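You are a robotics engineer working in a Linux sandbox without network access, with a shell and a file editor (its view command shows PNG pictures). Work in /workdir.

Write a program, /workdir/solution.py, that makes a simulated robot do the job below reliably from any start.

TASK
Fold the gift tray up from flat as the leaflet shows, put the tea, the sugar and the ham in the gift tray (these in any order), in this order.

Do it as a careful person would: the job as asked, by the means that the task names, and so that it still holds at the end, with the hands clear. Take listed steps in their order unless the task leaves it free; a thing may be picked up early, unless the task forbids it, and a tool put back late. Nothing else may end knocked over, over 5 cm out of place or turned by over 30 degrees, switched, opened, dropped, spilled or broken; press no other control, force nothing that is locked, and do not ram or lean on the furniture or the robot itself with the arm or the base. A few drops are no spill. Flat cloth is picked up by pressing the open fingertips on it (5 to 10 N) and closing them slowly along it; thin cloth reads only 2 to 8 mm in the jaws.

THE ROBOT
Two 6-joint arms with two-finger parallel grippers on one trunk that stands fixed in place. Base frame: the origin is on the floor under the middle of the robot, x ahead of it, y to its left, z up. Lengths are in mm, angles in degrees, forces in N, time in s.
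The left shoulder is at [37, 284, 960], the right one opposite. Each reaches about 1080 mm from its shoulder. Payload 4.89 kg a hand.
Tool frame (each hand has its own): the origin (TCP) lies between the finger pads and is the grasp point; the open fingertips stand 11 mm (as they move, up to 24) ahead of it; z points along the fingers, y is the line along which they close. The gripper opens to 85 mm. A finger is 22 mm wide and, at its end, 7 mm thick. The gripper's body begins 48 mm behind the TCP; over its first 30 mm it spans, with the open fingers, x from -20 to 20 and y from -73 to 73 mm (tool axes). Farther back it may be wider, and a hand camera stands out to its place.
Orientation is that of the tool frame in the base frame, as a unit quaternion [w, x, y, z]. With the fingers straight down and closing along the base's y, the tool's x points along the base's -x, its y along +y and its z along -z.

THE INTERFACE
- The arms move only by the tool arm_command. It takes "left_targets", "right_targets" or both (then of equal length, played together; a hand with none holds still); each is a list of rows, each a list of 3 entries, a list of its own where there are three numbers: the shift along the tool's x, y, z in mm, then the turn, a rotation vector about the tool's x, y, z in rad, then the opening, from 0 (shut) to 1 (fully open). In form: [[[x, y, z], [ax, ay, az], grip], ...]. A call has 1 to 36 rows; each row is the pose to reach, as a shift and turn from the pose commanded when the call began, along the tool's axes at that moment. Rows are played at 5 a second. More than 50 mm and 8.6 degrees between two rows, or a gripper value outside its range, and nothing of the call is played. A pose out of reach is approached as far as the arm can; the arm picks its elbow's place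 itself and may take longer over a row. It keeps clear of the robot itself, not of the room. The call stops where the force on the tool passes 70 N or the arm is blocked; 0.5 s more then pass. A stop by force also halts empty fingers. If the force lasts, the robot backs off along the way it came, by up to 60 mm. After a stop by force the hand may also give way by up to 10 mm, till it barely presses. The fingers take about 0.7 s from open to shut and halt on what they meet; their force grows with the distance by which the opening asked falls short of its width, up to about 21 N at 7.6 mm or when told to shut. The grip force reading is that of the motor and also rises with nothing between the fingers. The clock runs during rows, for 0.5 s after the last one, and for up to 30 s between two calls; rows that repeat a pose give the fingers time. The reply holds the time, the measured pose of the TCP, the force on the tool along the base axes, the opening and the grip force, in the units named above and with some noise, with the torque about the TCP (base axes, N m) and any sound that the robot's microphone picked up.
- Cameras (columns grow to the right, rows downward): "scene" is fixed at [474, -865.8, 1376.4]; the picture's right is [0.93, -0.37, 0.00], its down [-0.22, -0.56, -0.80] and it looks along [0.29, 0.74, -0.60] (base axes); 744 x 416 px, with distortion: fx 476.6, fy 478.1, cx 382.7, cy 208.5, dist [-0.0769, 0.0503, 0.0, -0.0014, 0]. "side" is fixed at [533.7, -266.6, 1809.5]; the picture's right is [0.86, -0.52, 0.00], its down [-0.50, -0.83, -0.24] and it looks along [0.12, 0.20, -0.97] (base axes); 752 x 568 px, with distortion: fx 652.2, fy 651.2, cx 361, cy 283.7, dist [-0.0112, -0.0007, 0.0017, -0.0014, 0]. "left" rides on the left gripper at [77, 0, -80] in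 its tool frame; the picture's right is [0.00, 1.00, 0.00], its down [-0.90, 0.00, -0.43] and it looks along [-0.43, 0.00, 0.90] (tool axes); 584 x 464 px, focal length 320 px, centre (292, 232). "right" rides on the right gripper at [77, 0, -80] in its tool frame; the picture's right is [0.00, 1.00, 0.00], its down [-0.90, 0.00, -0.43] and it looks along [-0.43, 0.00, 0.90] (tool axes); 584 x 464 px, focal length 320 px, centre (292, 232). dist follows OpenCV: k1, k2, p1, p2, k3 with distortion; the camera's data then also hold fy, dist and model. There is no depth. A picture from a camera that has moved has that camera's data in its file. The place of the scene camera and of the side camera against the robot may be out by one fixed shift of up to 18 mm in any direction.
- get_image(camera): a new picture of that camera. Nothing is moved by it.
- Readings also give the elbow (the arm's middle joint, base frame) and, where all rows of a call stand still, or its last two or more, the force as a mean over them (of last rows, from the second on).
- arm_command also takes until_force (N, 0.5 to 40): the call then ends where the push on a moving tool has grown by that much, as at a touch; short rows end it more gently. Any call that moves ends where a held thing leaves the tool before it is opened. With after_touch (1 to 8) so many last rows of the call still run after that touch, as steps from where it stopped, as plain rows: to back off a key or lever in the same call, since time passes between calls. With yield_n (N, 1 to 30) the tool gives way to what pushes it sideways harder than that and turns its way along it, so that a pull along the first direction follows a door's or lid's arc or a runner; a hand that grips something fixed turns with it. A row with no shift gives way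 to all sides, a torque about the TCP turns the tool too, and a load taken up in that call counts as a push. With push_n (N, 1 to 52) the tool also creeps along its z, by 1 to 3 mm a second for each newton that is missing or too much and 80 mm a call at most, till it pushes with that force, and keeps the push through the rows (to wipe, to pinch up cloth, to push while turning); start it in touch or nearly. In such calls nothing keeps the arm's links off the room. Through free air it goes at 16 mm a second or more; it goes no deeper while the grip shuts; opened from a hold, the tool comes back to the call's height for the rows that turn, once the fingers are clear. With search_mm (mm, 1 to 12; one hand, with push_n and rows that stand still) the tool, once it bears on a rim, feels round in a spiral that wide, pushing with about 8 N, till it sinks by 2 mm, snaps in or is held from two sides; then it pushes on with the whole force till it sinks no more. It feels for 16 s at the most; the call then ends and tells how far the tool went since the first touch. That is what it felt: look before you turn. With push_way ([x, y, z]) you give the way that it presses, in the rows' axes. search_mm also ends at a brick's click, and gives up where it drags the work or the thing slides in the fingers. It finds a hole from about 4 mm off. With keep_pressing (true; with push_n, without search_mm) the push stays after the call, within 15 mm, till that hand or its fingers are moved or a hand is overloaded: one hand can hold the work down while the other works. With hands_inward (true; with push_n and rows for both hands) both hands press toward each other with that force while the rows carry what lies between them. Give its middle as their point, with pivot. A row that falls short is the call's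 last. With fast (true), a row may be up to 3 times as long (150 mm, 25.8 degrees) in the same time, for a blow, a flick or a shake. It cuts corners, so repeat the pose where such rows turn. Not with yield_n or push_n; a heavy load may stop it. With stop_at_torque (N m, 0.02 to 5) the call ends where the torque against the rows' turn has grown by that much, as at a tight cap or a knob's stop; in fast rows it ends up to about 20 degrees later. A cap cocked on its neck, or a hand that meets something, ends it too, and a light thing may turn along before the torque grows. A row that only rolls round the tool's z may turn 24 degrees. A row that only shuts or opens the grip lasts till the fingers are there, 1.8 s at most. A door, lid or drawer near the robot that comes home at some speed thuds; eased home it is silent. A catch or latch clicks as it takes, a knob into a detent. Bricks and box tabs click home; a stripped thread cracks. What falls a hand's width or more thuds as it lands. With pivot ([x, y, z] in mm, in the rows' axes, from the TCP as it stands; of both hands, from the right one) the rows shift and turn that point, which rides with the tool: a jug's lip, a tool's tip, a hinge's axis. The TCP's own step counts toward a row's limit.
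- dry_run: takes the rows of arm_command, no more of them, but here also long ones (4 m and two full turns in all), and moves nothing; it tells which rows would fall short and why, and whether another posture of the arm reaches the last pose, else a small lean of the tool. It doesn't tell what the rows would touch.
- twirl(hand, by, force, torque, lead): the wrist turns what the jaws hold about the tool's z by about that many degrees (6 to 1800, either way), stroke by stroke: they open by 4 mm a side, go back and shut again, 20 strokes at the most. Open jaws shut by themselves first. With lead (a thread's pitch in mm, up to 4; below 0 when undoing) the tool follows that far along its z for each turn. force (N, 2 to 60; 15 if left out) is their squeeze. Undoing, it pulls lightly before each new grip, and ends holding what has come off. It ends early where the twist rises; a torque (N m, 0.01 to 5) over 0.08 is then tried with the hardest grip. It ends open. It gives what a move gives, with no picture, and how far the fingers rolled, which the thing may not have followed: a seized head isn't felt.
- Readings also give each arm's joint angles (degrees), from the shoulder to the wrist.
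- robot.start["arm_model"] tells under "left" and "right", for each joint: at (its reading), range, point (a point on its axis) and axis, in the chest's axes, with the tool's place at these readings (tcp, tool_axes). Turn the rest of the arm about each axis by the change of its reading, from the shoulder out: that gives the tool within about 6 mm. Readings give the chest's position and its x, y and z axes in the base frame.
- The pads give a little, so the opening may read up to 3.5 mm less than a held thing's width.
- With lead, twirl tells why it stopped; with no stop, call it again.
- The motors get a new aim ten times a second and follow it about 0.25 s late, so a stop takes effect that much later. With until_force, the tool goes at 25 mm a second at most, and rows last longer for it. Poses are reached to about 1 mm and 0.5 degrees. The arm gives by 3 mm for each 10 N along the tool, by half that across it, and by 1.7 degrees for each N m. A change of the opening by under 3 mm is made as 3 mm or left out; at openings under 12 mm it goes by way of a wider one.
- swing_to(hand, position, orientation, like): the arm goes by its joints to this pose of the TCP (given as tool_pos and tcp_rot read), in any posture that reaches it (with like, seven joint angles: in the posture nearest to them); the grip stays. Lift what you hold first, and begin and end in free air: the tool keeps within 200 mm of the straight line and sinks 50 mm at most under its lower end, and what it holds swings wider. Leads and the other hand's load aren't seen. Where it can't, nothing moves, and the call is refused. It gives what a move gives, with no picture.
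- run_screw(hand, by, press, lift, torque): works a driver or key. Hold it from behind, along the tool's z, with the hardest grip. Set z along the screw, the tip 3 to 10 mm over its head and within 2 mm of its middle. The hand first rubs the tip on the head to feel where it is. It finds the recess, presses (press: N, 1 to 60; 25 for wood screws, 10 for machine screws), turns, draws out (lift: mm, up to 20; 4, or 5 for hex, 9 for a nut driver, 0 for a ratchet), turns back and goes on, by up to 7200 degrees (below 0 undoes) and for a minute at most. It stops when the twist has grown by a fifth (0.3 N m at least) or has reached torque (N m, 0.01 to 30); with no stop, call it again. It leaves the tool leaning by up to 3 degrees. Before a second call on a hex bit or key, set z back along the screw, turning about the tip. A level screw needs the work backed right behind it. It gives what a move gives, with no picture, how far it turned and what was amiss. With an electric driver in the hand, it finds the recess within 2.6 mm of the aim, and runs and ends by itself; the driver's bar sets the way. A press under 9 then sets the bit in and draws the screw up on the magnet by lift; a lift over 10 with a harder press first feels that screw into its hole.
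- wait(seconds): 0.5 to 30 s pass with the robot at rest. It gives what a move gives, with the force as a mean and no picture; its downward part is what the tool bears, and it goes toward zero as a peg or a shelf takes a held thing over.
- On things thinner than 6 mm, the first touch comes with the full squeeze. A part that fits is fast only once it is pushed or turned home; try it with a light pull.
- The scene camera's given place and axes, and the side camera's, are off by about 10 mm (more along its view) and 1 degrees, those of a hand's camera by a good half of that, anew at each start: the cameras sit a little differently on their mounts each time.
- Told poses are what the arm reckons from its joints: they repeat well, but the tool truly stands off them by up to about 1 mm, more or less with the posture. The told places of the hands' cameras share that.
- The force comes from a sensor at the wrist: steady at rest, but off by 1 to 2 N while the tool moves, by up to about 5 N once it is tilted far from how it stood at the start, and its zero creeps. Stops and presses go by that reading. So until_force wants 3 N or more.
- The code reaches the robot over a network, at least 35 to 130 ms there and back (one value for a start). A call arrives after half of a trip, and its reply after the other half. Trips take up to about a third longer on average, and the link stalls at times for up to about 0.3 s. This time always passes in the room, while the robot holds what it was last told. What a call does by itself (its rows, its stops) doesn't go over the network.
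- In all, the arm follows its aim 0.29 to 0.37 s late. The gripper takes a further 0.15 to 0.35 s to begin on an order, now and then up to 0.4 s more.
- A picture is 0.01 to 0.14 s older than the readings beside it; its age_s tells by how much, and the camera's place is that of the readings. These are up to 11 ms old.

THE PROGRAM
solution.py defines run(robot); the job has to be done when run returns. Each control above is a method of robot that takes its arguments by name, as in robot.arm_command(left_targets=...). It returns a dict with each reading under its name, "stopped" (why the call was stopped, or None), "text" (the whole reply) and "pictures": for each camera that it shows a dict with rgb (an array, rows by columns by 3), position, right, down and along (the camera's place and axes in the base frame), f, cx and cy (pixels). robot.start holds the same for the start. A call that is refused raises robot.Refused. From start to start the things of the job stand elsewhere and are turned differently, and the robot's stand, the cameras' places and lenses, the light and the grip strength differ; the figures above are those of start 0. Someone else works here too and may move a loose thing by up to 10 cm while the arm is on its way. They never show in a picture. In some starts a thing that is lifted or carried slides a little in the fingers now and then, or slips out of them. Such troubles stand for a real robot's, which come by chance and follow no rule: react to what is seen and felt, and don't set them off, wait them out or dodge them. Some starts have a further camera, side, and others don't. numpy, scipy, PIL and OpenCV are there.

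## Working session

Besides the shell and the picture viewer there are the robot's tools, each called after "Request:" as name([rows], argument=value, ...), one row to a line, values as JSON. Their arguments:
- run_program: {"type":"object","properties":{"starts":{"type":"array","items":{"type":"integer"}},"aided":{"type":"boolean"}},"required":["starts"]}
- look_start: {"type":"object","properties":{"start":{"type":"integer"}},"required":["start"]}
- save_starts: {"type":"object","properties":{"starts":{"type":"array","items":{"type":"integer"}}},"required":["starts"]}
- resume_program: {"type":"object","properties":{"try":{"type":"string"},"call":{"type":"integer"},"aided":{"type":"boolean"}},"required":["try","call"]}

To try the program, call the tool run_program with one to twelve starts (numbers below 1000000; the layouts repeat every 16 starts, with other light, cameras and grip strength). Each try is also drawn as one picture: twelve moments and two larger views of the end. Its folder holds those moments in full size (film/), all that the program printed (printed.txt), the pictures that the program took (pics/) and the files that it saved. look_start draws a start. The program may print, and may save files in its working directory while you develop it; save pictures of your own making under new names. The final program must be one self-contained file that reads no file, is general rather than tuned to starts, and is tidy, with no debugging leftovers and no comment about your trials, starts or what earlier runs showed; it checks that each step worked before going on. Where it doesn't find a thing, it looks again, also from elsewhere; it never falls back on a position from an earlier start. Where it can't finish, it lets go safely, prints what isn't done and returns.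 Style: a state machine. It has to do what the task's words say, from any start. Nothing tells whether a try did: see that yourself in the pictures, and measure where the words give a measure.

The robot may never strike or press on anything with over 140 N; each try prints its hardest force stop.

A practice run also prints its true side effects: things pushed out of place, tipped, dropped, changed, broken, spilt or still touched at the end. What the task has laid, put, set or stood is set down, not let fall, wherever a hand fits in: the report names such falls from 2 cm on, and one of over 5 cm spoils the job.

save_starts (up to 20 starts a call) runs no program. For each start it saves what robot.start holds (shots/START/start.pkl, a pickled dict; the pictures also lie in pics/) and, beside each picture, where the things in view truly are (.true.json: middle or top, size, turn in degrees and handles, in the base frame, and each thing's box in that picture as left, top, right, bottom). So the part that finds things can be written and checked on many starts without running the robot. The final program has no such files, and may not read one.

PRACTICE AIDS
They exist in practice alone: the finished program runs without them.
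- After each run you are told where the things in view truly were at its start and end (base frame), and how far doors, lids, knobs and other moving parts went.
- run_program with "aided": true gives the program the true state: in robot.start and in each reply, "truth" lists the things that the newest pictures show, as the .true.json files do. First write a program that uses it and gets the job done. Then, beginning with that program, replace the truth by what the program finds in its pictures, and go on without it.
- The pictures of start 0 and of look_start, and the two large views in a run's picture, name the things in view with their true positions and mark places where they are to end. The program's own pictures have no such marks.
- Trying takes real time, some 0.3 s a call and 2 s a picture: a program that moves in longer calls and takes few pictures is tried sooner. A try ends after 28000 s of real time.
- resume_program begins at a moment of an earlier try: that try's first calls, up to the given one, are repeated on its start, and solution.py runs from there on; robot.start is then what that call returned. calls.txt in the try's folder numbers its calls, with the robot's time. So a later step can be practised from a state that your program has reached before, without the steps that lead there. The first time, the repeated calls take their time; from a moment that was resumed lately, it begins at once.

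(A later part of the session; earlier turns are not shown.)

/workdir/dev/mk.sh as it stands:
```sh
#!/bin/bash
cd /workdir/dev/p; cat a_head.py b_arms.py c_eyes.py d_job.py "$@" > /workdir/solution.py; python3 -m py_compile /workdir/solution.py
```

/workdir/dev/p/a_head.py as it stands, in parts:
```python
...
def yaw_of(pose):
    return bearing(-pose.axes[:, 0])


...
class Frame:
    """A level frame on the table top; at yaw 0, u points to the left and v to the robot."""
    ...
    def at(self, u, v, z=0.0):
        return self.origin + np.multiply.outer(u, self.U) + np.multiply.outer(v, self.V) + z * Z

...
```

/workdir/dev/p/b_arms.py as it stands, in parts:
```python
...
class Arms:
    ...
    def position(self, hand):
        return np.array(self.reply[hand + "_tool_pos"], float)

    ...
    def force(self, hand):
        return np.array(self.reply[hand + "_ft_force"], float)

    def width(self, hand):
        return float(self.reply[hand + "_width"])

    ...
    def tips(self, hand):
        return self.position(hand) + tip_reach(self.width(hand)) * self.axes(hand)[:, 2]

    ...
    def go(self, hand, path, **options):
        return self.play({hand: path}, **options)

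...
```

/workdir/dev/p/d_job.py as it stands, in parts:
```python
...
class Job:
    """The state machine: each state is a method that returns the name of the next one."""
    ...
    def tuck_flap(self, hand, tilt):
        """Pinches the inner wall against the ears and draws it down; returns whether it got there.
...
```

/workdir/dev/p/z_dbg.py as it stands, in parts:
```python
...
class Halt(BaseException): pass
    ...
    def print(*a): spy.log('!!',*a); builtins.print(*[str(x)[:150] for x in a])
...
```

Request:
run_program(starts=[1016,1017,1018,1019,1020,1021,1022,1023])

```text
start 1016: the program ran to its end; ended at 853 s after 379 calls; force stops 0; side effects: none; picture: runs/054_start1016/film.png
truly, at the start (base frame, mm): gift tray middle [822.0, -199.0, 741.0], turned -102.0 degrees; tea middle [793.0, 188.0, 750.0], turned -97.0 degrees; gift tray inside top [826.0, -200.0, 743.0], turned -102.0 degrees; sugar middle [651.0, -233.0, 750.0], turned -93.0 degrees; ham middle [623.0, -343.0, 751.0], turned 31.0 degrees; gift tray left front ear middle [760.0, -48.0, 741.0], turned to 0.0 degrees (shut 90.0, open 0.0); gift tray right front ear middle [703.0, -311.0, 741.0], turned to 0.0 degrees (shut 90.0, open 0.0); gift tray right inner wall middle [780.0, -392.0, 741.0], turned to 0.0 degrees (shut 90.0, open 0.0); gift tray right wall top middle [787.0, -362.0, 741.0], turned to 0.0 degrees (shut 90.0, open 0.0); gift tray right outer wall middle [793.0, -332.0, 741.0], turned to 0.0 degrees (shut 90.0, open 0.0); gift tray left inner wall middle [864.0, -7.0, 741.0], turned to 0.0 degrees (shut 90.0, open 0.0); gift tray left wall top middle [858.0, -36.0, 741.0], turned to 0.0 degrees (shut 90.0, open 0.0); gift tray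 left outer wall middle [851.0, -66.0, 741.0], turned to 0.0 degrees (shut 90.0, open 0.0); gift tray front wall middle [730.0, -179.0, 741.0], turned to 0.0 degrees (shut 90.0, open 0.0); gift tray right back ear middle [884.0, -350.0, 741.0], turned to 0.0 degrees (shut 90.0, open 0.0); gift tray back wall middle [914.0, -219.0, 741.0], turned to 0.0 degrees (shut 90.0, open 0.0)
truly, at the end (base frame, mm): gift tray middle [693.0, 40.0, 741.0], turned 89.0 degrees; tea middle [693.0, 78.0, 753.0], turned 180.0 degrees; gift tray inside top [689.0, 40.0, 743.0], turned 89.0 degrees; sugar middle [723.0, 6.0, 753.0], turned -91.0 degrees; ham middle [664.0, 4.0, 754.0], turned 45.0 degrees; gift tray left wall top middle [691.0, -65.0, 796.0], turned to 94.2 degrees (shut 90.0, open 0.0); gift tray right wall top middle [694.0, 145.0, 796.0], turned to 93.1 degrees (shut 90.0, open 0.0); gift tray right back ear middle [657.0, 145.0, 768.0], turned to 89.6 degrees (shut 90.0, open 0.0); gift tray left back ear middle [655.0, -65.0, 768.0], turned to 89.6 degrees (shut 90.0, open 0.0); gift tray left outer wall middle [691.0, -69.0, 769.0], turned to 89.5 degrees (shut 90.0, open 0.0); gift tray right outer wall middle [694.0, 149.0, 769.0], turned to 89.5 degrees (shut 90.0, open 0.0); gift tray left inner wall middle [692.0, -61.0, 769.0], turned to 85.1 degrees (shut 90.0, open 0.0); gift tray right inner wall middle [694.0, 141.0, 769.0], turned to 86.2 degrees (shut 90.0, open 0.0); gift tray left front ear middle [729.0, -66.0, 768.0], turned to 89.6 degrees (shut 90.0, open 0.0); gift tray right front ear middle [731.0, 145.0, 768.0], turned to 89.6 degrees (shut 90.0, open 0.0); gift tray back wall middle [626.0, 41.0, 769.0], turned to 89.9 degrees (shut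 90.0, open 0.0)
truly, parts that move: gift tray left front ear turns from 90 (shut) to 0 (open) degrees: 0 at the start, -53 to 153.1 on the way, 89.6 at the end; gift tray right front ear turns from 90 (shut) to 0 (open) degrees: 0 at the start, -53 to 147.8 on the way, 89.6 at the end; gift tray right inner wall turns from 90 (shut) to 0 (open) degrees: 0 at the start, 0 to 100.3 on the way, 86.2 at the end; gift tray right wall top turns from 90 (shut) to 0 (open) degrees: 0 at the start, 0 to 99.6 on the way, 93.1 at the end; gift tray right outer wall turns from 90 (shut) to 0 (open) degrees: 0 at the start, 0 to 90.5 on the way, 89.5 at the end; gift tray left inner wall turns from 90 (shut) to 0 (open) degrees: 0 at the start, 0 to 99.9 on the way, 85.1 at the end; gift tray left wall top turns from 90 (shut) to 0 (open) degrees: 0 at the start, 0 to 98.7 on the way, 94.2 at the end; gift tray left outer wall turns from 90 (shut) to 0 (open) degrees: 0 at the start, 0 to 90.5 on the way, 89.5 at the end
The gift tray is folded, and the tea, the sugar and the ham are in it.

start 1017: the program ran to its end; ended at 789 s after 371 calls; force stops 1, the hardest at 70 N; side effects: none; picture: runs/054_start1017/film.png
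truly, at the start (base frame, mm): gift tray middle [739.0, 50.0, 741.0], turned -50.0 degrees; tea middle [860.0, 376.0, 750.0], turned -16.0 degrees; gift tray inside top [742.0, 52.0, 743.0], turned -50.0 degrees; sugar middle [714.0, -182.0, 750.0], turned -87.0 degrees; ham middle [811.0, -196.0, 751.0], turned -54.0 degrees; gift tray left back ear middle [723.0, 212.0, 741.0], turned to 0.0 degrees (shut 90.0, open 0.0); gift tray left inner wall middle [611.0, 200.0, 741.0], turned to 0.0 degrees (shut 90.0, open 0.0); gift tray left wall top middle [631.0, 177.0, 741.0], turned to 0.0 degrees (shut 90.0, open 0.0); gift tray left outer wall middle [651.0, 153.0, 741.0], turned to 0.0 degrees (shut 90.0, open 0.0); gift tray back wall middle [811.0, 111.0, 741.0], turned to 0.0 degrees (shut 90.0, open 0.0); gift tray left front ear middle [581.0, 92.0, 741.0], turned to 0.0 degrees (shut 90.0, open 0.0); gift tray front wall middle [668.0, -11.0, 741.0], turned to 0.0 degrees (shut 90.0, open 0.0); gift tray right front ear middle [756.0, -113.0, 741.0], turned to 0.0 degrees (shut 90.0, open 0.0); gift tray right outer wall middle [827.0, -54.0, 741.0], turned to 0.0 degrees (shut 90.0, open 0.0); gift tray right wall top middle [847.0, -77.0, 741.0], turned to 0.0 degrees (shut 90.0, open 0.0); gift tray right back ear middle [897.0, 7.0, 741.0], turned to 0.0 degrees (shut 90.0, open 0.0)
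truly, at the end (base frame, mm): gift tray middle [695.0, 62.0, 741.0], turned 90.0 degrees; tea middle [695.0, 102.0, 753.0], turned 2.0 degrees; gift tray inside top [691.0, 62.0, 743.0], turned 90.0 degrees; sugar middle [727.0, 30.0, 753.0], turned -90.0 degrees; ham middle [667.0, 29.0, 754.0], turned -54.0 degrees; gift tray left wall top middle [695.0, -43.0, 796.0], turned to 92.7 degrees (shut 90.0, open 0.0); gift tray right wall top middle [695.0, 168.0, 796.0], turned to 93.6 degrees (shut 90.0, open 0.0); gift tray left back ear middle [659.0, -43.0, 768.0], turned to 89.6 degrees (shut 90.0, open 0.0); gift tray right back ear middle [658.0, 167.0, 768.0], turned to 89.6 degrees (shut 90.0, open 0.0); gift tray left outer wall middle [695.0, -46.0, 769.0], turned to 89.5 degrees (shut 90.0, open 0.0); gift tray right outer wall middle [695.0, 171.0, 769.0], turned to 89.5 degrees (shut 90.0, open 0.0); gift tray left inner wall middle [695.0, -39.0, 769.0], turned to 86.6 degrees (shut 90.0, open 0.0); gift tray right inner wall middle [695.0, 164.0, 769.0], turned to 85.6 degrees (shut 90.0, open 0.0); gift tray left front ear middle [733.0, -43.0, 768.0], turned to 89.6 degrees (shut 90.0, open 0.0); gift tray right front ear middle [732.0, 168.0, 768.0], turned to 89.6 degrees (shut 90.0, open 0.0); gift tray back wall middle [629.0, 62.0, 769.0], turned to 90.1 degrees (shut 90.0, open 0.0)
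truly, parts that move: gift tray left back ear turns from 90 (shut) to 0 (open) degrees: 0 at the start, -67.3 to 153.7 on the way, 89.6 at the end; gift tray left inner wall turns from 90 (shut) to 0 (open) degrees: 0 at the start, 0 to 106.3 on the way, 86.6 at the end; gift tray left wall top turns from 90 (shut) to 0 (open) degrees: 0 at the start, 0 to 98.6 on the way, 92.7 at the end; gift tray left outer wall turns from 90 (shut) to 0 (open) degrees: 0 at the start, 0 to 90.5 on the way, 89.5 at the end; gift tray back wall turns from 90 (shut) to 0 (open) degrees: 0 at the start, 0 to 157.4 on the way, 90.1 at the end; gift tray left front ear turns from 90 (shut) to 0 (open) degrees: 0 at the start, -55.1 to 154.2 on the way, 89.6 at the end; gift tray front wall turns from 90 (shut) to 0 (open) degrees: 0 at the start, 0 to 153.7 on the way, 89.3 at the end; gift tray right front ear turns from 90 (shut) to 0 (open) degrees: 0 at the start, -55.1 to 146 on the way, 89.6 at the end
Setback at the step 'roll': stopped in row 19 (left hand): the force on the tool passed its limit at 70 N (the readings are from after the stop); the commanded pose is now the measured one
The gift tray is folded, and the tea, the sugar and the ham are in it.

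start 1018: the program ran to its end; ended at 773 s after 339 calls; force stops 0; side effects: none; picture: runs/054_start1018/film.png
truly, at the start (base frame, mm): gift tray middle [795.0, -123.0, 741.0], turned -138.0 degrees; tea middle [931.0, 170.0, 750.0], turned 67.0 degrees; gift tray inside top [798.0, -125.0, 743.0], turned -138.0 degrees; sugar middle [576.0, -439.0, 750.0], turned -160.0 degrees; ham middle [767.0, -393.0, 751.0], turned -42.0 degrees; gift tray front wall middle [732.0, -53.0, 741.0], turned to 0.0 degrees (shut 90.0, open 0.0); gift tray right front ear middle [633.0, -144.0, 741.0], turned to 0.0 degrees (shut 90.0, open 0.0); gift tray left front ear middle [832.0, 37.0, 741.0], turned to 0.0 degrees (shut 90.0, open 0.0); gift tray right inner wall middle [649.0, -255.0, 741.0], turned to 0.0 degrees (shut 90.0, open 0.0); gift tray right wall top middle [671.0, -235.0, 741.0], turned to 0.0 degrees (shut 90.0, open 0.0); gift tray right outer wall middle [694.0, -214.0, 741.0], turned to 0.0 degrees (shut 90.0, open 0.0); gift tray right back ear middle [757.0, -282.0, 741.0], turned to 0.0 degrees (shut 90.0, open 0.0); gift tray left outer wall middle [896.0, -31.0, 741.0], turned to 0.0 degrees (shut 90.0, open 0.0); gift tray left wall top middle [919.0, -11.0, 741.0], turned to 0.0 degrees (shut 90.0, open 0.0)
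truly, at the end (base frame, mm): gift tray middle [641.0, 3.0, 741.0], turned 90.0 degrees; tea middle [640.0, 43.0, 753.0], turned 4.0 degrees; gift tray inside top [637.0, 3.0, 743.0], turned 90.0 degrees; sugar middle [670.0, -29.0, 753.0], turned -89.0 degrees; ham middle [615.0, -31.0, 754.0], turned -42.0 degrees; gift tray left wall top middle [641.0, -103.0, 796.0], turned to 94.3 degrees (shut 90.0, open 0.0); gift tray right wall top middle [641.0, 108.0, 796.0], turned to 94.6 degrees (shut 90.0, open 0.0); gift tray left back ear middle [604.0, -103.0, 768.0], turned to 89.6 degrees (shut 90.0, open 0.0); gift tray right back ear middle [604.0, 108.0, 768.0], turned to 89.6 degrees (shut 90.0, open 0.0); gift tray left outer wall middle [641.0, -106.0, 769.0], turned to 89.5 degrees (shut 90.0, open 0.0); gift tray right outer wall middle [641.0, 111.0, 769.0], turned to 89.5 degrees (shut 90.0, open 0.0); gift tray left inner wall middle [641.0, -99.0, 769.0], turned to 84.9 degrees (shut 90.0, open 0.0); gift tray right inner wall middle [641.0, 104.0, 769.0], turned to 84.7 degrees (shut 90.0, open 0.0); gift tray left front ear middle [678.0, -103.0, 768.0], turned to 89.6 degrees (shut 90.0, open 0.0); gift tray right front ear middle [678.0, 108.0, 768.0], turned to 89.6 degrees (shut 90.0, open 0.0); gift tray back wall middle [574.0, 3.0, 769.0], turned to 89.4 degrees (shut 90.0, open 0.0)
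truly, parts that move: gift tray front wall turns from 90 (shut) to 0 (open) degrees: 0 at the start, 0 to 153.5 on the way, 89.7 at the end; gift tray right front ear turns from 90 (shut) to 0 (open) degrees: 0 at the start, -54.4 to 151.7 on the way, 89.6 at the end; gift tray left front ear turns from 90 (shut) to 0 (open) degrees: 0 at the start, -54.4 to 152.2 on the way, 89.6 at the end; gift tray right inner wall turns from 90 (shut) to 0 (open) degrees: 0 at the start, 0 to 100.3 on the way, 84.7 at the end; gift tray right wall top turns from 90 (shut) to 0 (open) degrees: 0 at the start, 0 to 98.6 on the way, 94.6 at the end; gift tray right outer wall turns from 90 (shut) to 0 (open) degrees: 0 at the start, 0 to 90.5 on the way, 89.5 at the end; gift tray right back ear turns from 90 (shut) to 0 (open) degrees: 0 at the start, -39.3 to 150.2 on the way, 89.6 at the end; gift tray left outer wall turns from 90 (shut) to 0 (open) degrees: 0 at the start, 0 to 90.5 on the way, 89.5 at the end
The gift tray is folded, and the tea, the sugar and the ham are in it.

start 1019: the program ran to its end; ended at 752 s after 351 calls; force stops 0; side effects: none; picture: runs/054_start1019/film.png
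truly, at the start (base frame, mm): gift tray middle [664.0, -70.0, 741.0], turned -65.0 degrees; tea middle [844.0, 173.0, 750.0], turned 137.0 degrees; gift tray inside top [667.0, -69.0, 743.0], turned -65.0 degrees; sugar middle [712.0, -446.0, 750.0], turned -30.0 degrees; ham middle [795.0, -383.0, 751.0], turned -87.0 degrees; gift tray right front ear middle [636.0, -231.0, 741.0], turned to 0.0 degrees (shut 90.0, open 0.0); gift tray left inner wall middle [581.0, 109.0, 741.0], turned to 0.0 degrees (shut 90.0, open 0.0); gift tray left wall top middle [594.0, 81.0, 741.0], turned to 0.0 degrees (shut 90.0, open 0.0); gift tray right inner wall middle [746.0, -249.0, 741.0], turned to 0.0 degrees (shut 90.0, open 0.0); gift tray right wall top middle [733.0, -222.0, 741.0], turned to 0.0 degrees (shut 90.0, open 0.0); gift tray left outer wall middle [607.0, 53.0, 741.0], turned to 0.0 degrees (shut 90.0, open 0.0); gift tray right outer wall middle [721.0, -194.0, 741.0], turned to 0.0 degrees (shut 90.0, open 0.0); gift tray left front ear middle [523.0, 13.0, 741.0], turned to 0.0 degrees (shut 90.0, open 0.0); gift tray front wall middle [578.0, -110.0, 741.0], turned to 0.0 degrees (shut 90.0, open 0.0); gift tray left back ear middle [692.0, 91.0, 741.0], turned to 0.0 degrees (shut 90.0, open 0.0); gift tray right back ear middle [804.0, -154.0, 741.0], turned to 0.0 degrees (shut 90.0, open 0.0)
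truly, at the end (base frame, mm): gift tray middle [640.0, -12.0, 741.0], turned 90.0 degrees; tea middle [643.0, 28.0, 753.0], turned 180.0 degrees; gift tray inside top [636.0, -12.0, 743.0], turned 90.0 degrees; sugar middle [670.0, -45.0, 753.0], turned -91.0 degrees; ham middle [613.0, -46.0, 754.0], turned -88.0 degrees; gift tray left wall top middle [639.0, -117.0, 796.0], turned to 94.7 degrees (shut 90.0, open 0.0); gift tray right wall top middle [641.0, 94.0, 796.0], turned to 94.4 degrees (shut 90.0, open 0.0); gift tray left back ear middle [602.0, -116.0, 768.0], turned to 89.6 degrees (shut 90.0, open 0.0); gift tray right back ear middle [604.0, 94.0, 768.0], turned to 89.6 degrees (shut 90.0, open 0.0); gift tray left outer wall middle [639.0, -120.0, 769.0], turned to 89.5 degrees (shut 90.0, open 0.0); gift tray right outer wall middle [641.0, 97.0, 769.0], turned to 89.5 degrees (shut 90.0, open 0.0); gift tray left inner wall middle [639.0, -113.0, 769.0], turned to 84.5 degrees (shut 90.0, open 0.0); gift tray right inner wall middle [641.0, 90.0, 769.0], turned to 84.9 degrees (shut 90.0, open 0.0); gift tray left front ear middle [676.0, -117.0, 768.0], turned to 89.6 degrees (shut 90.0, open 0.0); gift tray right front ear middle [678.0, 93.0, 768.0], turned to 89.6 degrees (shut 90.0, open 0.0); gift tray back wall middle [573.0, -11.0, 769.0], turned to 89.4 degrees (shut 90.0, open 0.0)
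truly, parts that move: gift tray right front ear turns from 90 (shut) to 0 (open) degrees: 0 at the start, -41.7 to 148.8 on the way, 89.6 at the end; gift tray left inner wall turns from 90 (shut) to 0 (open) degrees: 0 at the start, 0 to 99.6 on the way, 84.5 at the end; gift tray left wall top turns from 90 (shut) to 0 (open) degrees: 0 at the start, 0 to 99.9 on the way, 94.7 at the end; gift tray right inner wall turns from 90 (shut) to 0 (open) degrees: 0 at the start, 0 to 105.1 on the way, 84.9 at the end; gift tray right wall top turns from 90 (shut) to 0 (open) degrees: 0 at the start, 0 to 99.2 on the way, 94.4 at the end; gift tray left outer wall turns from 90 (shut) to 0 (open) degrees: 0 at the start, 0 to 90.5 on the way, 89.5 at the end; gift tray right outer wall turns from 90 (shut) to 0 (open) degrees: 0 at the start, 0 to 90.5 on the way, 89.5 at the end; gift tray left front ear turns from 90 (shut) to 0 (open) degrees: 0 at the start, -41.7 to 150.5 on the way, 89.6 at the end
The gift tray is folded, and the tea, the sugar and the ham are in it.

start 1020: the program ran to its end; ended at 755 s after 353 calls; force stops 0; side effects: none; picture: runs/054_start1020/film.png
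truly, at the start (base frame, mm): gift tray middle [563.0, 30.0, 741.0], turned 131.0 degrees; tea middle [655.0, 265.0, 750.0], turned -101.0 degrees; gift tray inside top [560.0, 27.0, 743.0], turned 131.0 degrees; sugar middle [641.0, -466.0, 750.0], turned 131.0 degrees; ham middle [546.0, -451.0, 751.0], turned 121.0 degrees; gift tray right front ear middle [545.0, 193.0, 741.0], turned to 0.0 degrees (shut 90.0, open 0.0); gift tray right outer wall middle [474.0, 133.0, 741.0], turned to 0.0 degrees (shut 90.0, open 0.0); gift tray front wall middle [634.0, 92.0, 741.0], turned to 0.0 degrees (shut 90.0, open 0.0); gift tray right wall top middle [454.0, 156.0, 741.0], turned to 0.0 degrees (shut 90.0, open 0.0); gift tray right inner wall middle [434.0, 179.0, 741.0], turned to 0.0 degrees (shut 90.0, open 0.0); gift tray right back ear middle [405.0, 71.0, 741.0], turned to 0.0 degrees (shut 90.0, open 0.0); gift tray back wall middle [492.0, -32.0, 741.0], turned to 0.0 degrees (shut 90.0, open 0.0); gift tray left front ear middle [721.0, -11.0, 741.0], turned to 0.0 degrees (shut 90.0, open 0.0); gift tray left outer wall middle [652.0, -73.0, 741.0], turned to 0.0 degrees (shut 90.0, open 0.0); gift tray left wall top middle [672.0, -96.0, 741.0], turned to 0.0 degrees (shut 90.0, open 0.0); gift tray left back ear middle [581.0, -132.0, 741.0], turned to 0.0 degrees (shut 90.0, open 0.0)
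truly, at the end (base frame, mm): gift tray middle [544.0, 0.0, 741.0], turned -90.0 degrees; tea middle [544.0, 37.0, 753.0], turned -179.0 degrees; gift tray inside top [548.0, 0.0, 743.0], turned -90.0 degrees; sugar middle [575.0, -34.0, 753.0], turned 90.0 degrees; ham middle [516.0, -37.0, 754.0], turned 155.0 degrees; gift tray right wall top middle [545.0, -105.0, 796.0], turned to 94.8 degrees (shut 90.0, open 0.0); gift tray left wall top middle [544.0, 105.0, 796.0], turned to 94.4 degrees (shut 90.0, open 0.0); gift tray right outer wall middle [545.0, -109.0, 769.0], turned to 89.5 degrees (shut 90.0, open 0.0); gift tray right front ear middle [508.0, -105.0, 768.0], turned to 89.6 degrees (shut 90.0, open 0.0); gift tray left outer wall middle [544.0, 108.0, 769.0], turned to 89.5 degrees (shut 90.0, open 0.0); gift tray left front ear middle [507.0, 105.0, 768.0], turned to 89.6 degrees (shut 90.0, open 0.0); gift tray right inner wall middle [545.0, -101.0, 769.0], turned to 84.5 degrees (shut 90.0, open 0.0); gift tray left inner wall middle [544.0, 101.0, 769.0], turned to 84.8 degrees (shut 90.0, open 0.0); gift tray right back ear middle [582.0, -105.0, 768.0], turned to 89.6 degrees (shut 90.0, open 0.0); gift tray left back ear middle [581.0, 105.0, 768.0], turned to 89.6 degrees (shut 90.0, open 0.0); gift tray front wall middle [478.0, 0.0, 769.0], turned to 89.8 degrees (shut 90.0, open 0.0)
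truly, parts that move: gift tray right front ear turns from 90 (shut) to 0 (open) degrees: 0 at the start, -47.8 to 152.7 on the way, 89.6 at the end; gift tray right outer wall turns from 90 (shut) to 0 (open) degrees: 0 at the start, 0 to 90.5 on the way, 89.5 at the end; gift tray front wall turns from 90 (shut) to 0 (open) degrees: 0 at the start, 0 to 151.6 on the way, 89.8 at the end; gift tray right wall top turns from 90 (shut) to 0 (open) degrees: 0 at the start, 0 to 98.7 on the way, 94.8 at the end; gift tray right inner wall turns from 90 (shut) to 0 (open) degrees: 0 at the start, 0 to 100.8 on the way, 84.5 at the end; gift tray right back ear turns from 90 (shut) to 0 (open) degrees: 0 at the start, -52.8 to 152.7 on the way, 89.6 at the end; gift tray back wall turns from 90 (shut) to 0 (open) degrees: 0 at the start, 0 to 153 on the way, 89.4 at the end; gift tray left front ear turns from 90 (shut) to 0 (open) degrees: 0 at the start, -47.8 to 153.6 on the way, 89.6 at the end
Setback at the step 'pack': the ham is no longer there
The gift tray is folded, and the tea, the sugar and the ham are in it.

start 1021: the program ran to its end; ended at 803 s after 369 calls; force stops 0; side effects: none; picture: runs/054_start1021/film.png
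truly, at the start (base frame, mm): gift tray middle [763.0, -107.0, 741.0], turned -2.0 degrees; tea middle [686.0, 231.0, 750.0], turned -102.0 degrees; gift tray inside top [763.0, -103.0, 743.0], turned -2.0 degrees; sugar middle [795.0, -382.0, 750.0], turned -120.0 degrees; ham middle [647.0, -437.0, 751.0], turned 20.0 degrees; gift tray left front ear middle [625.0, -194.0, 741.0], turned to 0.0 degrees (shut 90.0, open 0.0); gift tray front wall middle [759.0, -201.0, 741.0], turned to 0.0 degrees (shut 90.0, open 0.0); gift tray left back ear middle [632.0, -9.0, 741.0], turned to 0.0 degrees (shut 90.0, open 0.0); gift tray back wall middle [767.0, -13.0, 741.0], turned to 0.0 degrees (shut 90.0, open 0.0); gift tray right front ear middle [894.0, -205.0, 741.0], turned to 0.0 degrees (shut 90.0, open 0.0); gift tray left outer wall middle [627.0, -102.0, 741.0], turned to 0.0 degrees (shut 90.0, open 0.0); gift tray left wall top middle [596.0, -100.0, 741.0], turned to 0.0 degrees (shut 90.0, open 0.0); gift tray left inner wall middle [566.0, -99.0, 741.0], turned to 0.0 degrees (shut 90.0, open 0.0); gift tray right back ear middle [901.0, -20.0, 741.0], turned to 0.0 degrees (shut 90.0, open 0.0)
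truly, at the end (base frame, mm): gift tray middle [643.0, -59.0, 741.0], turned 90.0 degrees; tea middle [643.0, -21.0, 753.0], turned -178.0 degrees; gift tray inside top [639.0, -59.0, 743.0], turned 90.0 degrees; sugar middle [675.0, -92.0, 753.0], turned -90.0 degrees; ham middle [615.0, -96.0, 754.0], turned 20.0 degrees; gift tray right wall top middle [643.0, 46.0, 796.0], turned to 94.6 degrees (shut 90.0, open 0.0); gift tray right back ear middle [606.0, 46.0, 768.0], turned to 89.6 degrees (shut 90.0, open 0.0); gift tray left wall top middle [643.0, -164.0, 796.0], turned to 94.8 degrees (shut 90.0, open 0.0); gift tray left back ear middle [606.0, -164.0, 768.0], turned to 89.6 degrees (shut 90.0, open 0.0); gift tray right outer wall middle [643.0, 49.0, 769.0], turned to 89.5 degrees (shut 90.0, open 0.0); gift tray left outer wall middle [643.0, -168.0, 769.0], turned to 89.5 degrees (shut 90.0, open 0.0); gift tray right inner wall middle [643.0, 42.0, 769.0], turned to 84.6 degrees (shut 90.0, open 0.0); gift tray left inner wall middle [643.0, -161.0, 769.0], turned to 84.5 degrees (shut 90.0, open 0.0); gift tray right front ear middle [680.0, 46.0, 768.0], turned to 89.6 degrees (shut 90.0, open 0.0); gift tray left front ear middle [680.0, -164.0, 768.0], turned to 89.6 degrees (shut 90.0, open 0.0); gift tray back wall middle [576.0, -59.0, 769.0], turned to 89.7 degrees (shut 90.0, open 0.0)
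truly, parts that move: gift tray left front ear turns from 90 (shut) to 0 (open) degrees: 0 at the start, -54.5 to 153.8 on the way, 89.6 at the end; gift tray front wall turns from 90 (shut) to 0 (open) degrees: 0 at the start, 0 to 153.5 on the way, 89.5 at the end; gift tray left back ear turns from 90 (shut) to 0 (open) degrees: 0 at the start, -54.4 to 152.5 on the way, 89.6 at the end; gift tray back wall turns from 90 (shut) to 0 (open) degrees: 0 at the start, 0 to 153.5 on the way, 89.7 at the end; gift tray right front ear turns from 90 (shut) to 0 (open) degrees: 0 at the start, -54.5 to 146.6 on the way, 89.6 at the end; gift tray left outer wall turns from 90 (shut) to 0 (open) degrees: 0 at the start, 0 to 90.5 on the way, 89.5 at the end; gift tray left wall top turns from 90 (shut) to 0 (open) degrees: 0 at the start, 0 to 98.6 on the way, 94.8 at the end; gift tray left inner wall turns from 90 (shut) to 0 (open) degrees: 0 at the start, 0 to 100.3 on the way, 84.5 at the end
The gift tray is folded, and the tea, the sugar and the ham are in it.

start 1022: the program ran to its end; ended at 733 s after 325 calls; force stops 0; side effects: none; picture: runs/054_start1022/film.png
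truly, at the start (base frame, mm): gift tray middle [760.0, 13.0, 741.0], turned 76.0 degrees; tea middle [910.0, 304.0, 750.0], turned 172.0 degrees; gift tray inside top [757.0, 14.0, 743.0], turned 76.0 degrees; sugar middle [772.0, -351.0, 750.0], turned 23.0 degrees; ham middle [673.0, -245.0, 751.0], turned 40.0 degrees; gift tray right back ear middle [703.0, 166.0, 741.0], turned to 0.0 degrees (shut 90.0, open 0.0); gift tray back wall middle [669.0, 36.0, 741.0], turned to 0.0 degrees (shut 90.0, open 0.0); gift tray left inner wall middle [712.0, -179.0, 741.0], turned to 0.0 degrees (shut 90.0, open 0.0); gift tray left wall top middle [720.0, -149.0, 741.0], turned to 0.0 degrees (shut 90.0, open 0.0); gift tray left back ear middle [638.0, -95.0, 741.0], turned to 0.0 degrees (shut 90.0, open 0.0); gift tray left outer wall middle [727.0, -119.0, 741.0], turned to 0.0 degrees (shut 90.0, open 0.0); gift tray right outer wall middle [794.0, 145.0, 741.0], turned to 0.0 degrees (shut 90.0, open 0.0); gift tray right wall top middle [801.0, 174.0, 741.0], turned to 0.0 degrees (shut 90.0, open 0.0); gift tray right inner wall middle [809.0, 204.0, 741.0], turned to 0.0 degrees (shut 90.0, open 0.0); gift tray left front ear middle [818.0, -140.0, 741.0], turned to 0.0 degrees (shut 90.0, open 0.0); gift tray right front ear middle [883.0, 121.0, 741.0], turned to 0.0 degrees (shut 90.0, open 0.0)
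truly, at the end (base frame, mm): gift tray middle [742.0, 31.0, 741.0], turned -90.0 degrees; tea middle [744.0, 70.0, 753.0], turned -179.0 degrees; gift tray inside top [746.0, 31.0, 743.0], turned -90.0 degrees; sugar middle [769.0, -3.0, 753.0], turned 90.0 degrees; ham middle [714.0, -3.0, 754.0], turned 40.0 degrees; gift tray right wall top middle [742.0, -74.0, 796.0], turned to 94.3 degrees (shut 90.0, open 0.0); gift tray left wall top middle [742.0, 136.0, 796.0], turned to 94.6 degrees (shut 90.0, open 0.0); gift tray right front ear middle [705.0, -74.0, 768.0], turned to 89.6 degrees (shut 90.0, open 0.0); gift tray left front ear middle [705.0, 136.0, 768.0], turned to 89.6 degrees (shut 90.0, open 0.0); gift tray right outer wall middle [742.0, -78.0, 769.0], turned to 89.5 degrees (shut 90.0, open 0.0); gift tray left outer wall middle [742.0, 139.0, 769.0], turned to 89.5 degrees (shut 90.0, open 0.0); gift tray right inner wall middle [742.0, -71.0, 769.0], turned to 85.0 degrees (shut 90.0, open 0.0); gift tray left inner wall middle [742.0, 132.0, 769.0], turned to 84.6 degrees (shut 90.0, open 0.0); gift tray right back ear middle [779.0, -74.0, 768.0], turned to 89.6 degrees (shut 90.0, open 0.0); gift tray left back ear middle [779.0, 136.0, 768.0], turned to 89.6 degrees (shut 90.0, open 0.0); gift tray front wall middle [675.0, 31.0, 769.0], turned to 89.4 degrees (shut 90.0, open 0.0)
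truly, parts that move: gift tray right back ear turns from 90 (shut) to 0 (open) degrees: 0 at the start, -55.4 to 152.1 on the way, 89.6 at the end; gift tray back wall turns from 90 (shut) to 0 (open) degrees: 0 at the start, 0 to 153.8 on the way, 89.8 at the end; gift tray left inner wall turns from 90 (shut) to 0 (open) degrees: 0 at the start, 0 to 100.3 on the way, 84.6 at the end; gift tray left wall top turns from 90 (shut) to 0 (open) degrees: 0 at the start, 0 to 98.7 on the way, 94.6 at the end; gift tray left back ear turns from 90 (shut) to 0 (open) degrees: 0 at the start, -55.4 to 149.5 on the way, 89.6 at the end; gift tray left outer wall turns from 90 (shut) to 0 (open) degrees: 0 at the start, 0 to 90.5 on the way, 89.5 at the end; gift tray right outer wall turns from 90 (shut) to 0 (open) degrees: 0 at the start, 0 to 90.5 on the way, 89.5 at the end; gift tray right wall top turns from 90 (shut) to 0 (open) degrees: 0 at the start, 0 to 99.4 on the way, 94.3 at the end
The gift tray is folded, and the tea, the sugar and the ham are in it.

start 1023: the program ran to its end; ended at 786 s after 342 calls; force stops 0; side effects: none; picture: runs/054_start1023/film.png
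truly, at the start (base frame, mm): gift tray middle [560.0, -103.0, 741.0], turned -137.0 degrees; tea middle [766.0, 209.0, 750.0], turned -70.0 degrees; gift tray inside top [563.0, -106.0, 743.0], turned -137.0 degrees; sugar middle [613.0, -319.0, 750.0], turned -26.0 degrees; ham middle [639.0, -418.0, 751.0], turned -82.0 degrees; gift tray left front ear middle [595.0, 57.0, 741.0], turned to 0.0 degrees (shut 90.0, open 0.0); gift tray left inner wall middle [704.0, 32.0, 741.0], turned to 0.0 degrees (shut 90.0, open 0.0); gift tray left wall top middle [682.0, 11.0, 741.0], turned to 0.0 degrees (shut 90.0, open 0.0); gift tray left outer wall middle [659.0, -10.0, 741.0], turned to 0.0 degrees (shut 90.0, open 0.0); gift tray front wall middle [496.0, -35.0, 741.0], turned to 0.0 degrees (shut 90.0, open 0.0); gift tray left back ear middle [722.0, -79.0, 741.0], turned to 0.0 degrees (shut 90.0, open 0.0); gift tray back wall middle [625.0, -172.0, 741.0], turned to 0.0 degrees (shut 90.0, open 0.0); gift tray right back ear middle [526.0, -263.0, 741.0], turned to 0.0 degrees (shut 90.0, open 0.0); gift tray right front ear middle [399.0, -128.0, 741.0], turned to 0.0 degrees (shut 90.0, open 0.0); gift tray right outer wall middle [461.0, -196.0, 741.0], turned to 0.0 degrees (shut 90.0, open 0.0)
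truly, at the end (base frame, mm): gift tray middle [547.0, -1.0, 741.0], turned 90.0 degrees; tea middle [547.0, 37.0, 753.0], turned 2.0 degrees; gift tray inside top [543.0, -1.0, 743.0], turned 90.0 degrees; sugar middle [576.0, -35.0, 753.0], turned -89.0 degrees; ham middle [520.0, -38.0, 754.0], turned -80.0 degrees; gift tray left wall top middle [548.0, -107.0, 796.0], turned to 94.3 degrees (shut 90.0, open 0.0); gift tray right wall top middle [547.0, 104.0, 796.0], turned to 93.5 degrees (shut 90.0, open 0.0); gift tray left back ear middle [511.0, -107.0, 768.0], turned to 89.6 degrees (shut 90.0, open 0.0); gift tray left outer wall middle [548.0, -110.0, 769.0], turned to 89.5 degrees (shut 90.0, open 0.0); gift tray right back ear middle [509.0, 104.0, 768.0], turned to 89.6 degrees (shut 90.0, open 0.0); gift tray right outer wall middle [547.0, 107.0, 769.0], turned to 89.5 degrees (shut 90.0, open 0.0); gift tray left inner wall middle [548.0, -103.0, 769.0], turned to 84.9 degrees (shut 90.0, open 0.0); gift tray right inner wall middle [547.0, 100.0, 769.0], turned to 85.7 degrees (shut 90.0, open 0.0); gift tray left front ear middle [585.0, -106.0, 768.0], turned to 89.6 degrees (shut 90.0, open 0.0); gift tray right front ear middle [584.0, 104.0, 768.0], turned to 89.6 degrees (shut 90.0, open 0.0); gift tray back wall middle [480.0, -2.0, 769.0], turned to 89.5 degrees (shut 90.0, open 0.0)
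truly, parts that move: gift tray left front ear turns from 90 (shut) to 0 (open) degrees: 0 at the start, -57.1 to 154.1 on the way, 89.6 at the end; gift tray left inner wall turns from 90 (shut) to 0 (open) degrees: 0 at the start, 0 to 99 on the way, 84.9 at the end; gift tray left wall top turns from 90 (shut) to 0 (open) degrees: 0 at the start, 0 to 99.9 on the way, 94.3 at the end; gift tray left outer wall turns from 90 (shut) to 0 (open) degrees: 0 at the start, 0 to 90.5 on the way, 89.5 at the end; gift tray front wall turns from 90 (shut) to 0 (open) degrees: 0 at the start, 0 to 154.3 on the way, 89.6 at the end; gift tray left back ear turns from 90 (shut) to 0 (open) degrees: 0 at the start, -61.5 to 151.3 on the way, 89.6 at the end; gift tray back wall turns from 90 (shut) to 0 (open) degrees: 0 at the start, 0 to 155.6 on the way, 89.5 at the end; gift tray right back ear turns from 90 (shut) to 0 (open) degrees: 0 at the start, -61.5 to 153.8 on the way, 89.6 at the end
The gift tray is folded, and the tea, the sugar and the ham are in it.
```

```bash
cd /workdir; grep -n wait runs/054_start1017/calls.txt; sed -n 255,325p runs/054_start1017/calls.txt | tr '\n' ';'
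```

```text
105:105 192.4 s wait
136:136 267.6 s wait
153:153 310.5 s wait
158:158 329.7 s wait
173:173 367.9 s wait
178:178 387.1 s wait
258:258 570.9 s wait
284:284 632.5 s wait
255 556.1 s arm_command;256 559.6 s arm_command;257 564.3 s arm_command;258 570.9 s wait;259 577.6 s arm_command;260 580.1 s arm_command;261 582.0 s arm_command;262 583.5 s arm_command;263 585.1 s arm_command;264 587.5 s arm_command;265 589.4 s arm_command;266 590.3 s arm_command;267 591.2 s arm_command;268 593.1 s arm_command;269 594.0 s arm_command;270 596.5 s arm_command;271 597.4 s arm_command;272 598.8 s arm_command;273 600.4 s arm_command;274 600.5 s get_image;275 602.6 s arm_command;276 607.3 s arm_command;277 608.8 s arm_command;278 611.1 s arm_command;279 611.1 s get_image;280 613.4 s arm_command;281 617.7 s arm_command;282 621.2 s arm_command;283 626.0 s arm_command;284 632.5 s wait;285 636.8 s arm_command;286 638.4 s arm_command;287 640.1 s arm_command;288 642.0 s arm_command;289 644.5 s arm_command;290 645.6 s arm_command;291 649.2 s arm_command;292 651.0 s arm_command;293 651.1 s get_image;294 653.1 s arm_command;295 657.8 s arm_command;296 659.3 s arm_command;297 661.6 s arm_command;298 661.7 s get_image;299 663.4 s arm_command;300 666.5 s arm_command;301 672.8 s arm_command;302 675.3 s arm_command;303 677.2 s arm_command;304 678.7 s arm_command;305 680.3 s arm_command;306 682.9 s arm_command;307 684.8 s arm_command;308 685.7 s arm_command;309 686.6 s arm_command;310 687.9 s arm_command;311 690.2 s arm_command;312 692.1 s arm_command;313 693.0 s arm_command;314 694.3 s arm_command;315 694.4 s get_image;316 697.3 s arm_command;317 697.3 s get_image;318 699.1 s arm_command;319 699.1 s get_image;320 700.1 s arm_command;321 702.4 s arm_command;322 704.8 s arm_command;323 705.9 s arm_command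;324 708.4 s arm_command;325 710.5 s arm_command;
```

```bash
cd /workdir; cat > dev/p/x_tuck.py <<'E'

np.set_printoptions(precision=1, suppress=True, linewidth=220)
SPLIT=True
def run(robot):
    job=Job(robot); A=job.arms; hand='right'; job.end=-1; job.height=740.4
    yaw=yaw_of(A.aim[hand]); t=Frame(A.tips(hand),yaw); o=t.at(97.5,0); o[2]=job.height; job.tray=Frame(o,yaw)
    A.aim[hand]=A.aim[hand]._replace(opening=35.0)
    def show(tag):
        T={t['name']:t for t in A.reply.get('truth') or []}
        g=T.get('gift tray',{})
        print(tag,'L',A.position('left'),A.force('left'),'R',A.position('right'),A.force('right'),A.width('right'),'clicks',A.clicks,g.get('centre'),g.get('tilt'),A.reply['stopped'] and 'STOP')
    show('start')
    def sq(hand,path):
        for k,p in enumerate(path):
            for j in range(1):
                try: A.go(hand,[p],step=4.0)
                finally: show(k)
    job.squeeze=sq
    job.tuck_flap(hand,10)
E
dev/mk.sh x_tuck.py
```

```text
(no output)
```

Request:
resume_program(try="054_start1017", call=284, aided=true)

```text
start 1017: the program ran to its end; ended at 654 s after 11 calls; force stops 0; side effects: gift is still touched; gift left side is still touched; gift left inner is still touched; gift right roll is still touched; picture: runs/055_start1017/film.png
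truly, at the start (base frame, mm): gift tray middle [739.0, 50.0, 741.0], turned -50.0 degrees; tea middle [860.0, 376.0, 750.0], turned -16.0 degrees; gift tray inside top [742.0, 52.0, 743.0], turned -50.0 degrees; sugar middle [714.0, -182.0, 750.0], turned -87.0 degrees; ham middle [811.0, -196.0, 751.0], turned -54.0 degrees; gift tray left back ear middle [723.0, 212.0, 741.0], turned to 0.0 degrees (shut 90.0, open 0.0); gift tray left inner wall middle [611.0, 200.0, 741.0], turned to 0.0 degrees (shut 90.0, open 0.0); gift tray left wall top middle [631.0, 177.0, 741.0], turned to 0.0 degrees (shut 90.0, open 0.0); gift tray left outer wall middle [651.0, 153.0, 741.0], turned to 0.0 degrees (shut 90.0, open 0.0); gift tray back wall middle [811.0, 111.0, 741.0], turned to 0.0 degrees (shut 90.0, open 0.0); gift tray left front ear middle [581.0, 92.0, 741.0], turned to 0.0 degrees (shut 90.0, open 0.0); gift tray front wall middle [668.0, -11.0, 741.0], turned to 0.0 degrees (shut 90.0, open 0.0); gift tray right front ear middle [756.0, -113.0, 741.0], turned to 0.0 degrees (shut 90.0, open 0.0); gift tray right outer wall middle [827.0, -54.0, 741.0], turned to 0.0 degrees (shut 90.0, open 0.0); gift tray right wall top middle [847.0, -77.0, 741.0], turned to 0.0 degrees (shut 90.0, open 0.0); gift tray right back ear middle [897.0, 7.0, 741.0], turned to 0.0 degrees (shut 90.0, open 0.0)
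truly, at the end (base frame, mm): gift tray middle [695.0, 60.0, 741.0], turned 90.0 degrees; tea middle [860.0, 376.0, 750.0], turned -16.0 degrees; gift tray inside top [691.0, 60.0, 743.0], turned 90.0 degrees; sugar middle [704.0, -255.0, 750.0], turned -86.0 degrees; ham middle [811.0, -196.0, 751.0], turned -54.0 degrees; gift tray left inner wall middle [695.0, -42.0, 771.0], turned to 100.2 degrees (shut 90.0, open 0.0); gift tray left outer wall middle [695.0, -48.0, 769.0], turned to 90.0 degrees (shut 90.0, open 0.0); gift tray left wall top middle [695.0, -45.0, 797.0], turned to 80.2 degrees (shut 90.0, open 0.0); gift tray left front ear middle [732.0, -45.0, 768.0], turned to 89.6 degrees (shut 90.0, open 0.0); gift tray left back ear middle [658.0, -45.0, 768.0], turned to 89.6 degrees (shut 90.0, open 0.0); gift tray right inner wall middle [695.0, 162.0, 769.0], turned to 85.7 degrees (shut 90.0, open 0.0); gift tray right outer wall middle [695.0, 169.0, 769.0], turned to 89.4 degrees (shut 90.0, open 0.0); gift tray right front ear middle [732.0, 165.0, 768.0], turned to 89.6 degrees (shut 90.0, open 0.0); gift tray right wall top middle [695.0, 165.0, 796.0], turned to 93.6 degrees (shut 90.0, open 0.0); gift tray right back ear middle [658.0, 165.0, 768.0], turned to 89.6 degrees (shut 90.0, open 0.0); gift tray front wall middle [762.0, 60.0, 769.0], turned to 88.9 degrees (shut 90.0, open 0.0)
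truly, parts that move: gift tray left back ear turns from 90 (shut) to 0 (open) degrees: 0 at the start, -67.3 to 153.7 on the way, 89.6 at the end; gift tray left inner wall turns from 90 (shut) to 0 (open) degrees: 0 at the start, 0 to 108 on the way, 100.2 at the end; gift tray left wall top turns from 90 (shut) to 0 (open) degrees: 0 at the start, 0 to 98.6 on the way, 80.2 at the end; gift tray left outer wall turns from 90 (shut) to 0 (open) degrees: 0 at the start, 0 to 90.5 on the way, 90 at the end; gift tray back wall turns from 90 (shut) to 0 (open) degrees: 0 at the start, 0 to 157.4 on the way, 90.1 at the end; gift tray left front ear turns from 90 (shut) to 0 (open) degrees: 0 at the start, -55.1 to 154.2 on the way, 89.6 at the end; gift tray front wall turns from 90 (shut) to 0 (open) degrees: 0 at the start, 0 to 153.7 on the way, 88.9 at the end; gift tray right front ear turns from 90 (shut) to 0 (open) degrees: 0 at the start, -55.1 to 146 on the way, 89.6 at the end
start L [703.2 114.8 766.4] [-3.6 -2.1 24.1] R [695.7 -37.  790.1] [0.6 1.1 2.9] 35.7 clicks 0 [694.0, 60.0, 741.0] 0 None
0 L [703.3 114.8 766.4] [-3.1 -2.1 24.1] R [696.  -35.2 780.7] [-0.3 -1.   4.3] 33.6 clicks 0 [694.0, 60.0, 741.0] 0 None
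1 L [703.3 114.8 766.4] [-3.4 -1.6 24.7] R [695.6 -34.3 774.6] [-0.2 -1.2  3. ] 38.0 clicks 0 [694.0, 60.0, 741.0] 0 None
2 L [703.3 114.8 766.4] [-3.2 -2.  24.1] R [695.7 -36.  773.5] [0.7 2.7 1.8] 33.6 clicks 0 [694.0, 60.0, 741.0] 0 None
3 L [703.4 115.  766.4] [-3.1 -1.6 24.2] R [695.5 -38.6 773.4] [0.2 0.6 0.3] 29.6 clicks 0 [694.0, 60.0, 741.0] 0 STOP
4 L [703.5 115.  766.4] [-2.6 -1.6 24.6] R [695.8 -39.  774. ] [-1.4  0.9 -1. ] 25.2 clicks 0 [695.0, 60.0, 741.0] 0 None
5 L [703.5 115.  766.4] [-3.  -1.5 24.1] R [695.8 -41.1 774.6] [ 1.   1.4 -0.1] 21.5 clicks 0 [695.0, 60.0, 741.0] 0 None
6 L [703.5 115.  766.4] [-2.4 -1.9 24.3] R [695.8 -43.1 775. ] [0.9 1.8 2.2] 17.1 clicks 0 [695.0, 60.0, 741.0] 0 None
7 L [703.6 115.  766.4] [-2.2 -1.6 24.6] R [695.6 -44.4 772.9] [-2.  -0.6  0. ] 11.9 clicks 0 [695.0, 60.0, 741.0] 0 None
8 L [703.6 115.  766.4] [-1.8 -2.4 24. ] R [695.9 -45.1 773.4] [ 1.4 -0.6  0. ] 9.6 clicks 0 [695.0, 60.0, 741.0] 0 None
0 L [703.6 115.1 766.4] [-1.8 -2.6 23.8] R [695.9 -44.9 773.4] [ 0.5 -2.2  0. ] 9.6 clicks 0 [695.0, 60.0, 741.0] 0 None
1 L [703.6 115.1 766.4] [-0.6 -2.3 23.5] R [696.1 -44.9 772.9] [-1.1 -3.9  9.1] 9.3 clicks 2 [695.0, 60.0, 741.0] 0 None
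```

```bash
cd /workdir; cat > dev/p/x_tuck.py <<'E'

np.set_printoptions(precision=1, suppress=True, linewidth=220)
def run(robot):
    job=Job(robot); A=job.arms; hand='right'; job.end=-1; job.height=740.4
    yaw=yaw_of(A.aim[hand]); t=Frame(A.tips(hand),yaw); o=t.at(97.5,0); o[2]=job.height; job.tray=Frame(o,yaw)
    A.aim[hand]=A.aim[hand]._replace(opening=35.0)
    def show(tag):
        T={t['name']:t for t in A.reply.get('truth') or []}
        g=T.get('gift tray',{})
        print(tag,'L',A.position('left'),A.force('left'),'R',A.position('right'),A.force('right'),A.width('right'),'clicks',A.clicks,g.get('centre'),g.get('tilt'),(A.reply['stopped'] or '')[:90])
    class P:
        def arm_command(s,**k):
            A.reply=r=robot.arm_command(**k); show(len(k['right_targets'])); return r
    A.robot=P()
    show('start')
    try: job.tuck_flap(hand,10)
    except Setback: pass
E
dev/mk.sh x_tuck.py
```

```text
(no output)
```

Request:
resume_program(try="054_start1017", call=284, aided=true)

```text
start 1017: the program ran to its end; ended at 642 s after 2 calls; force stops 0; side effects: gift is still touched; gift left side is still touched; gift left inner is still touched; gift right roll is still touched; picture: runs/056_start1017/film.png
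truly, at the start (base frame, mm): gift tray middle [739.0, 50.0, 741.0], turned -50.0 degrees; tea middle [860.0, 376.0, 750.0], turned -16.0 degrees; gift tray inside top [742.0, 52.0, 743.0], turned -50.0 degrees; sugar middle [714.0, -182.0, 750.0], turned -87.0 degrees; ham middle [811.0, -196.0, 751.0], turned -54.0 degrees; gift tray left back ear middle [723.0, 212.0, 741.0], turned to 0.0 degrees (shut 90.0, open 0.0); gift tray left inner wall middle [611.0, 200.0, 741.0], turned to 0.0 degrees (shut 90.0, open 0.0); gift tray left wall top middle [631.0, 177.0, 741.0], turned to 0.0 degrees (shut 90.0, open 0.0); gift tray left outer wall middle [651.0, 153.0, 741.0], turned to 0.0 degrees (shut 90.0, open 0.0); gift tray back wall middle [811.0, 111.0, 741.0], turned to 0.0 degrees (shut 90.0, open 0.0); gift tray left front ear middle [581.0, 92.0, 741.0], turned to 0.0 degrees (shut 90.0, open 0.0); gift tray front wall middle [668.0, -11.0, 741.0], turned to 0.0 degrees (shut 90.0, open 0.0); gift tray right front ear middle [756.0, -113.0, 741.0], turned to 0.0 degrees (shut 90.0, open 0.0); gift tray right outer wall middle [827.0, -54.0, 741.0], turned to 0.0 degrees (shut 90.0, open 0.0); gift tray right wall top middle [847.0, -77.0, 741.0], turned to 0.0 degrees (shut 90.0, open 0.0); gift tray right back ear middle [897.0, 7.0, 741.0], turned to 0.0 degrees (shut 90.0, open 0.0)
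truly, at the end (base frame, mm): gift tray middle [695.0, 60.0, 741.0], turned 90.0 degrees; tea middle [860.0, 376.0, 750.0], turned -16.0 degrees; gift tray inside top [691.0, 60.0, 743.0], turned 90.0 degrees; sugar middle [704.0, -255.0, 750.0], turned -86.0 degrees; ham middle [811.0, -196.0, 751.0], turned -54.0 degrees; gift tray left inner wall middle [695.0, -42.0, 770.0], turned to 99.6 degrees (shut 90.0, open 0.0); gift tray left outer wall middle [695.0, -48.0, 769.0], turned to 90.0 degrees (shut 90.0, open 0.0); gift tray left wall top middle [695.0, -45.0, 797.0], turned to 80.9 degrees (shut 90.0, open 0.0); gift tray left back ear middle [658.0, -45.0, 768.0], turned to 89.6 degrees (shut 90.0, open 0.0); gift tray right inner wall middle [695.0, 162.0, 769.0], turned to 84.8 degrees (shut 90.0, open 0.0); gift tray right outer wall middle [695.0, 169.0, 769.0], turned to 89.4 degrees (shut 90.0, open 0.0); gift tray right wall top middle [695.0, 165.0, 796.0], turned to 94.4 degrees (shut 90.0, open 0.0); gift tray right back ear middle [658.0, 165.0, 768.0], turned to 89.6 degrees (shut 90.0, open 0.0); gift tray front wall middle [762.0, 60.0, 769.0], turned to 89.1 degrees (shut 90.0, open 0.0); gift tray back wall middle [628.0, 60.0, 769.0], turned to 90.1 degrees (shut 90.0, open 0.0); leaflet middle [1145.0, 152.0, 873.0], turned -87.0 degrees
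truly, parts that move: gift tray left back ear turns from 90 (shut) to 0 (open) degrees: 0 at the start, 0 to 89.6 on the way, 89.6 at the end; gift tray left inner wall turns from 90 (shut) to 0 (open) degrees: 0 at the start, 0 to 99.6 on the way, 99.6 at the end; gift tray left wall top turns from 90 (shut) to 0 (open) degrees: 0 at the start, 0 to 98.5 on the way, 80.9 at the end; gift tray left outer wall turns from 90 (shut) to 0 (open) degrees: 0 at the start, 0 to 90 on the way, 90 at the end; gift tray back wall turns from 90 (shut) to 0 (open) degrees: 0 at the start, 0 to 90.1 on the way, 90.1 at the end; gift tray left front ear turns from 90 (shut) to 0 (open) degrees: 0 at the start, 0 to 0 on the way, 0 at the end; gift tray front wall turns from 90 (shut) to 0 (open) degrees: 0 at the start, 0 to 89.1 on the way, 89.1 at the end; gift tray right front ear turns from 90 (shut) to 0 (open) degrees: 0 at the start, 0 to 0 on the way, 0 at the end
start L [703.2 114.8 766.4] [-3.6 -2.1 24.1] R [695.7 -37.  790.1] [0.6 1.1 2.9] 35.7 clicks 0 [694.0, 60.0, 741.0] 0 
30 L [703.5 115.1 766.4] [-2.6 -0.6 24.2] R [695.7 -45.1 772. ] [-1.9  2.2  0.2] 9.6 clicks 0 [695.0, 60.0, 741.0] 0 
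7 L [703.6 115.1 766.4] [-3.1 -1.1 23.8] R [695.7 -45.  771.8] [-2.9 -2.  10.3] 9.3 clicks 2 [695.0, 60.0, 741.0] 0
```

```bash
cd /workdir; cat > solution.py <<'E'
def run(robot):
    print("\n".join(l for l in robot.start['text'].splitlines() if 'joint' not in l and 'chest' not in l and 'elbow' not in l))
    print([(t['name'],t['centre'],t.get('tilt'),t.get('now')) for t in robot.start.get('truth') or [] if t['name'] in ('gift tray','gift tray left inner wall','gift tray left wall top','gift tray left outer wall')])
E
```

```text
(no output)
```

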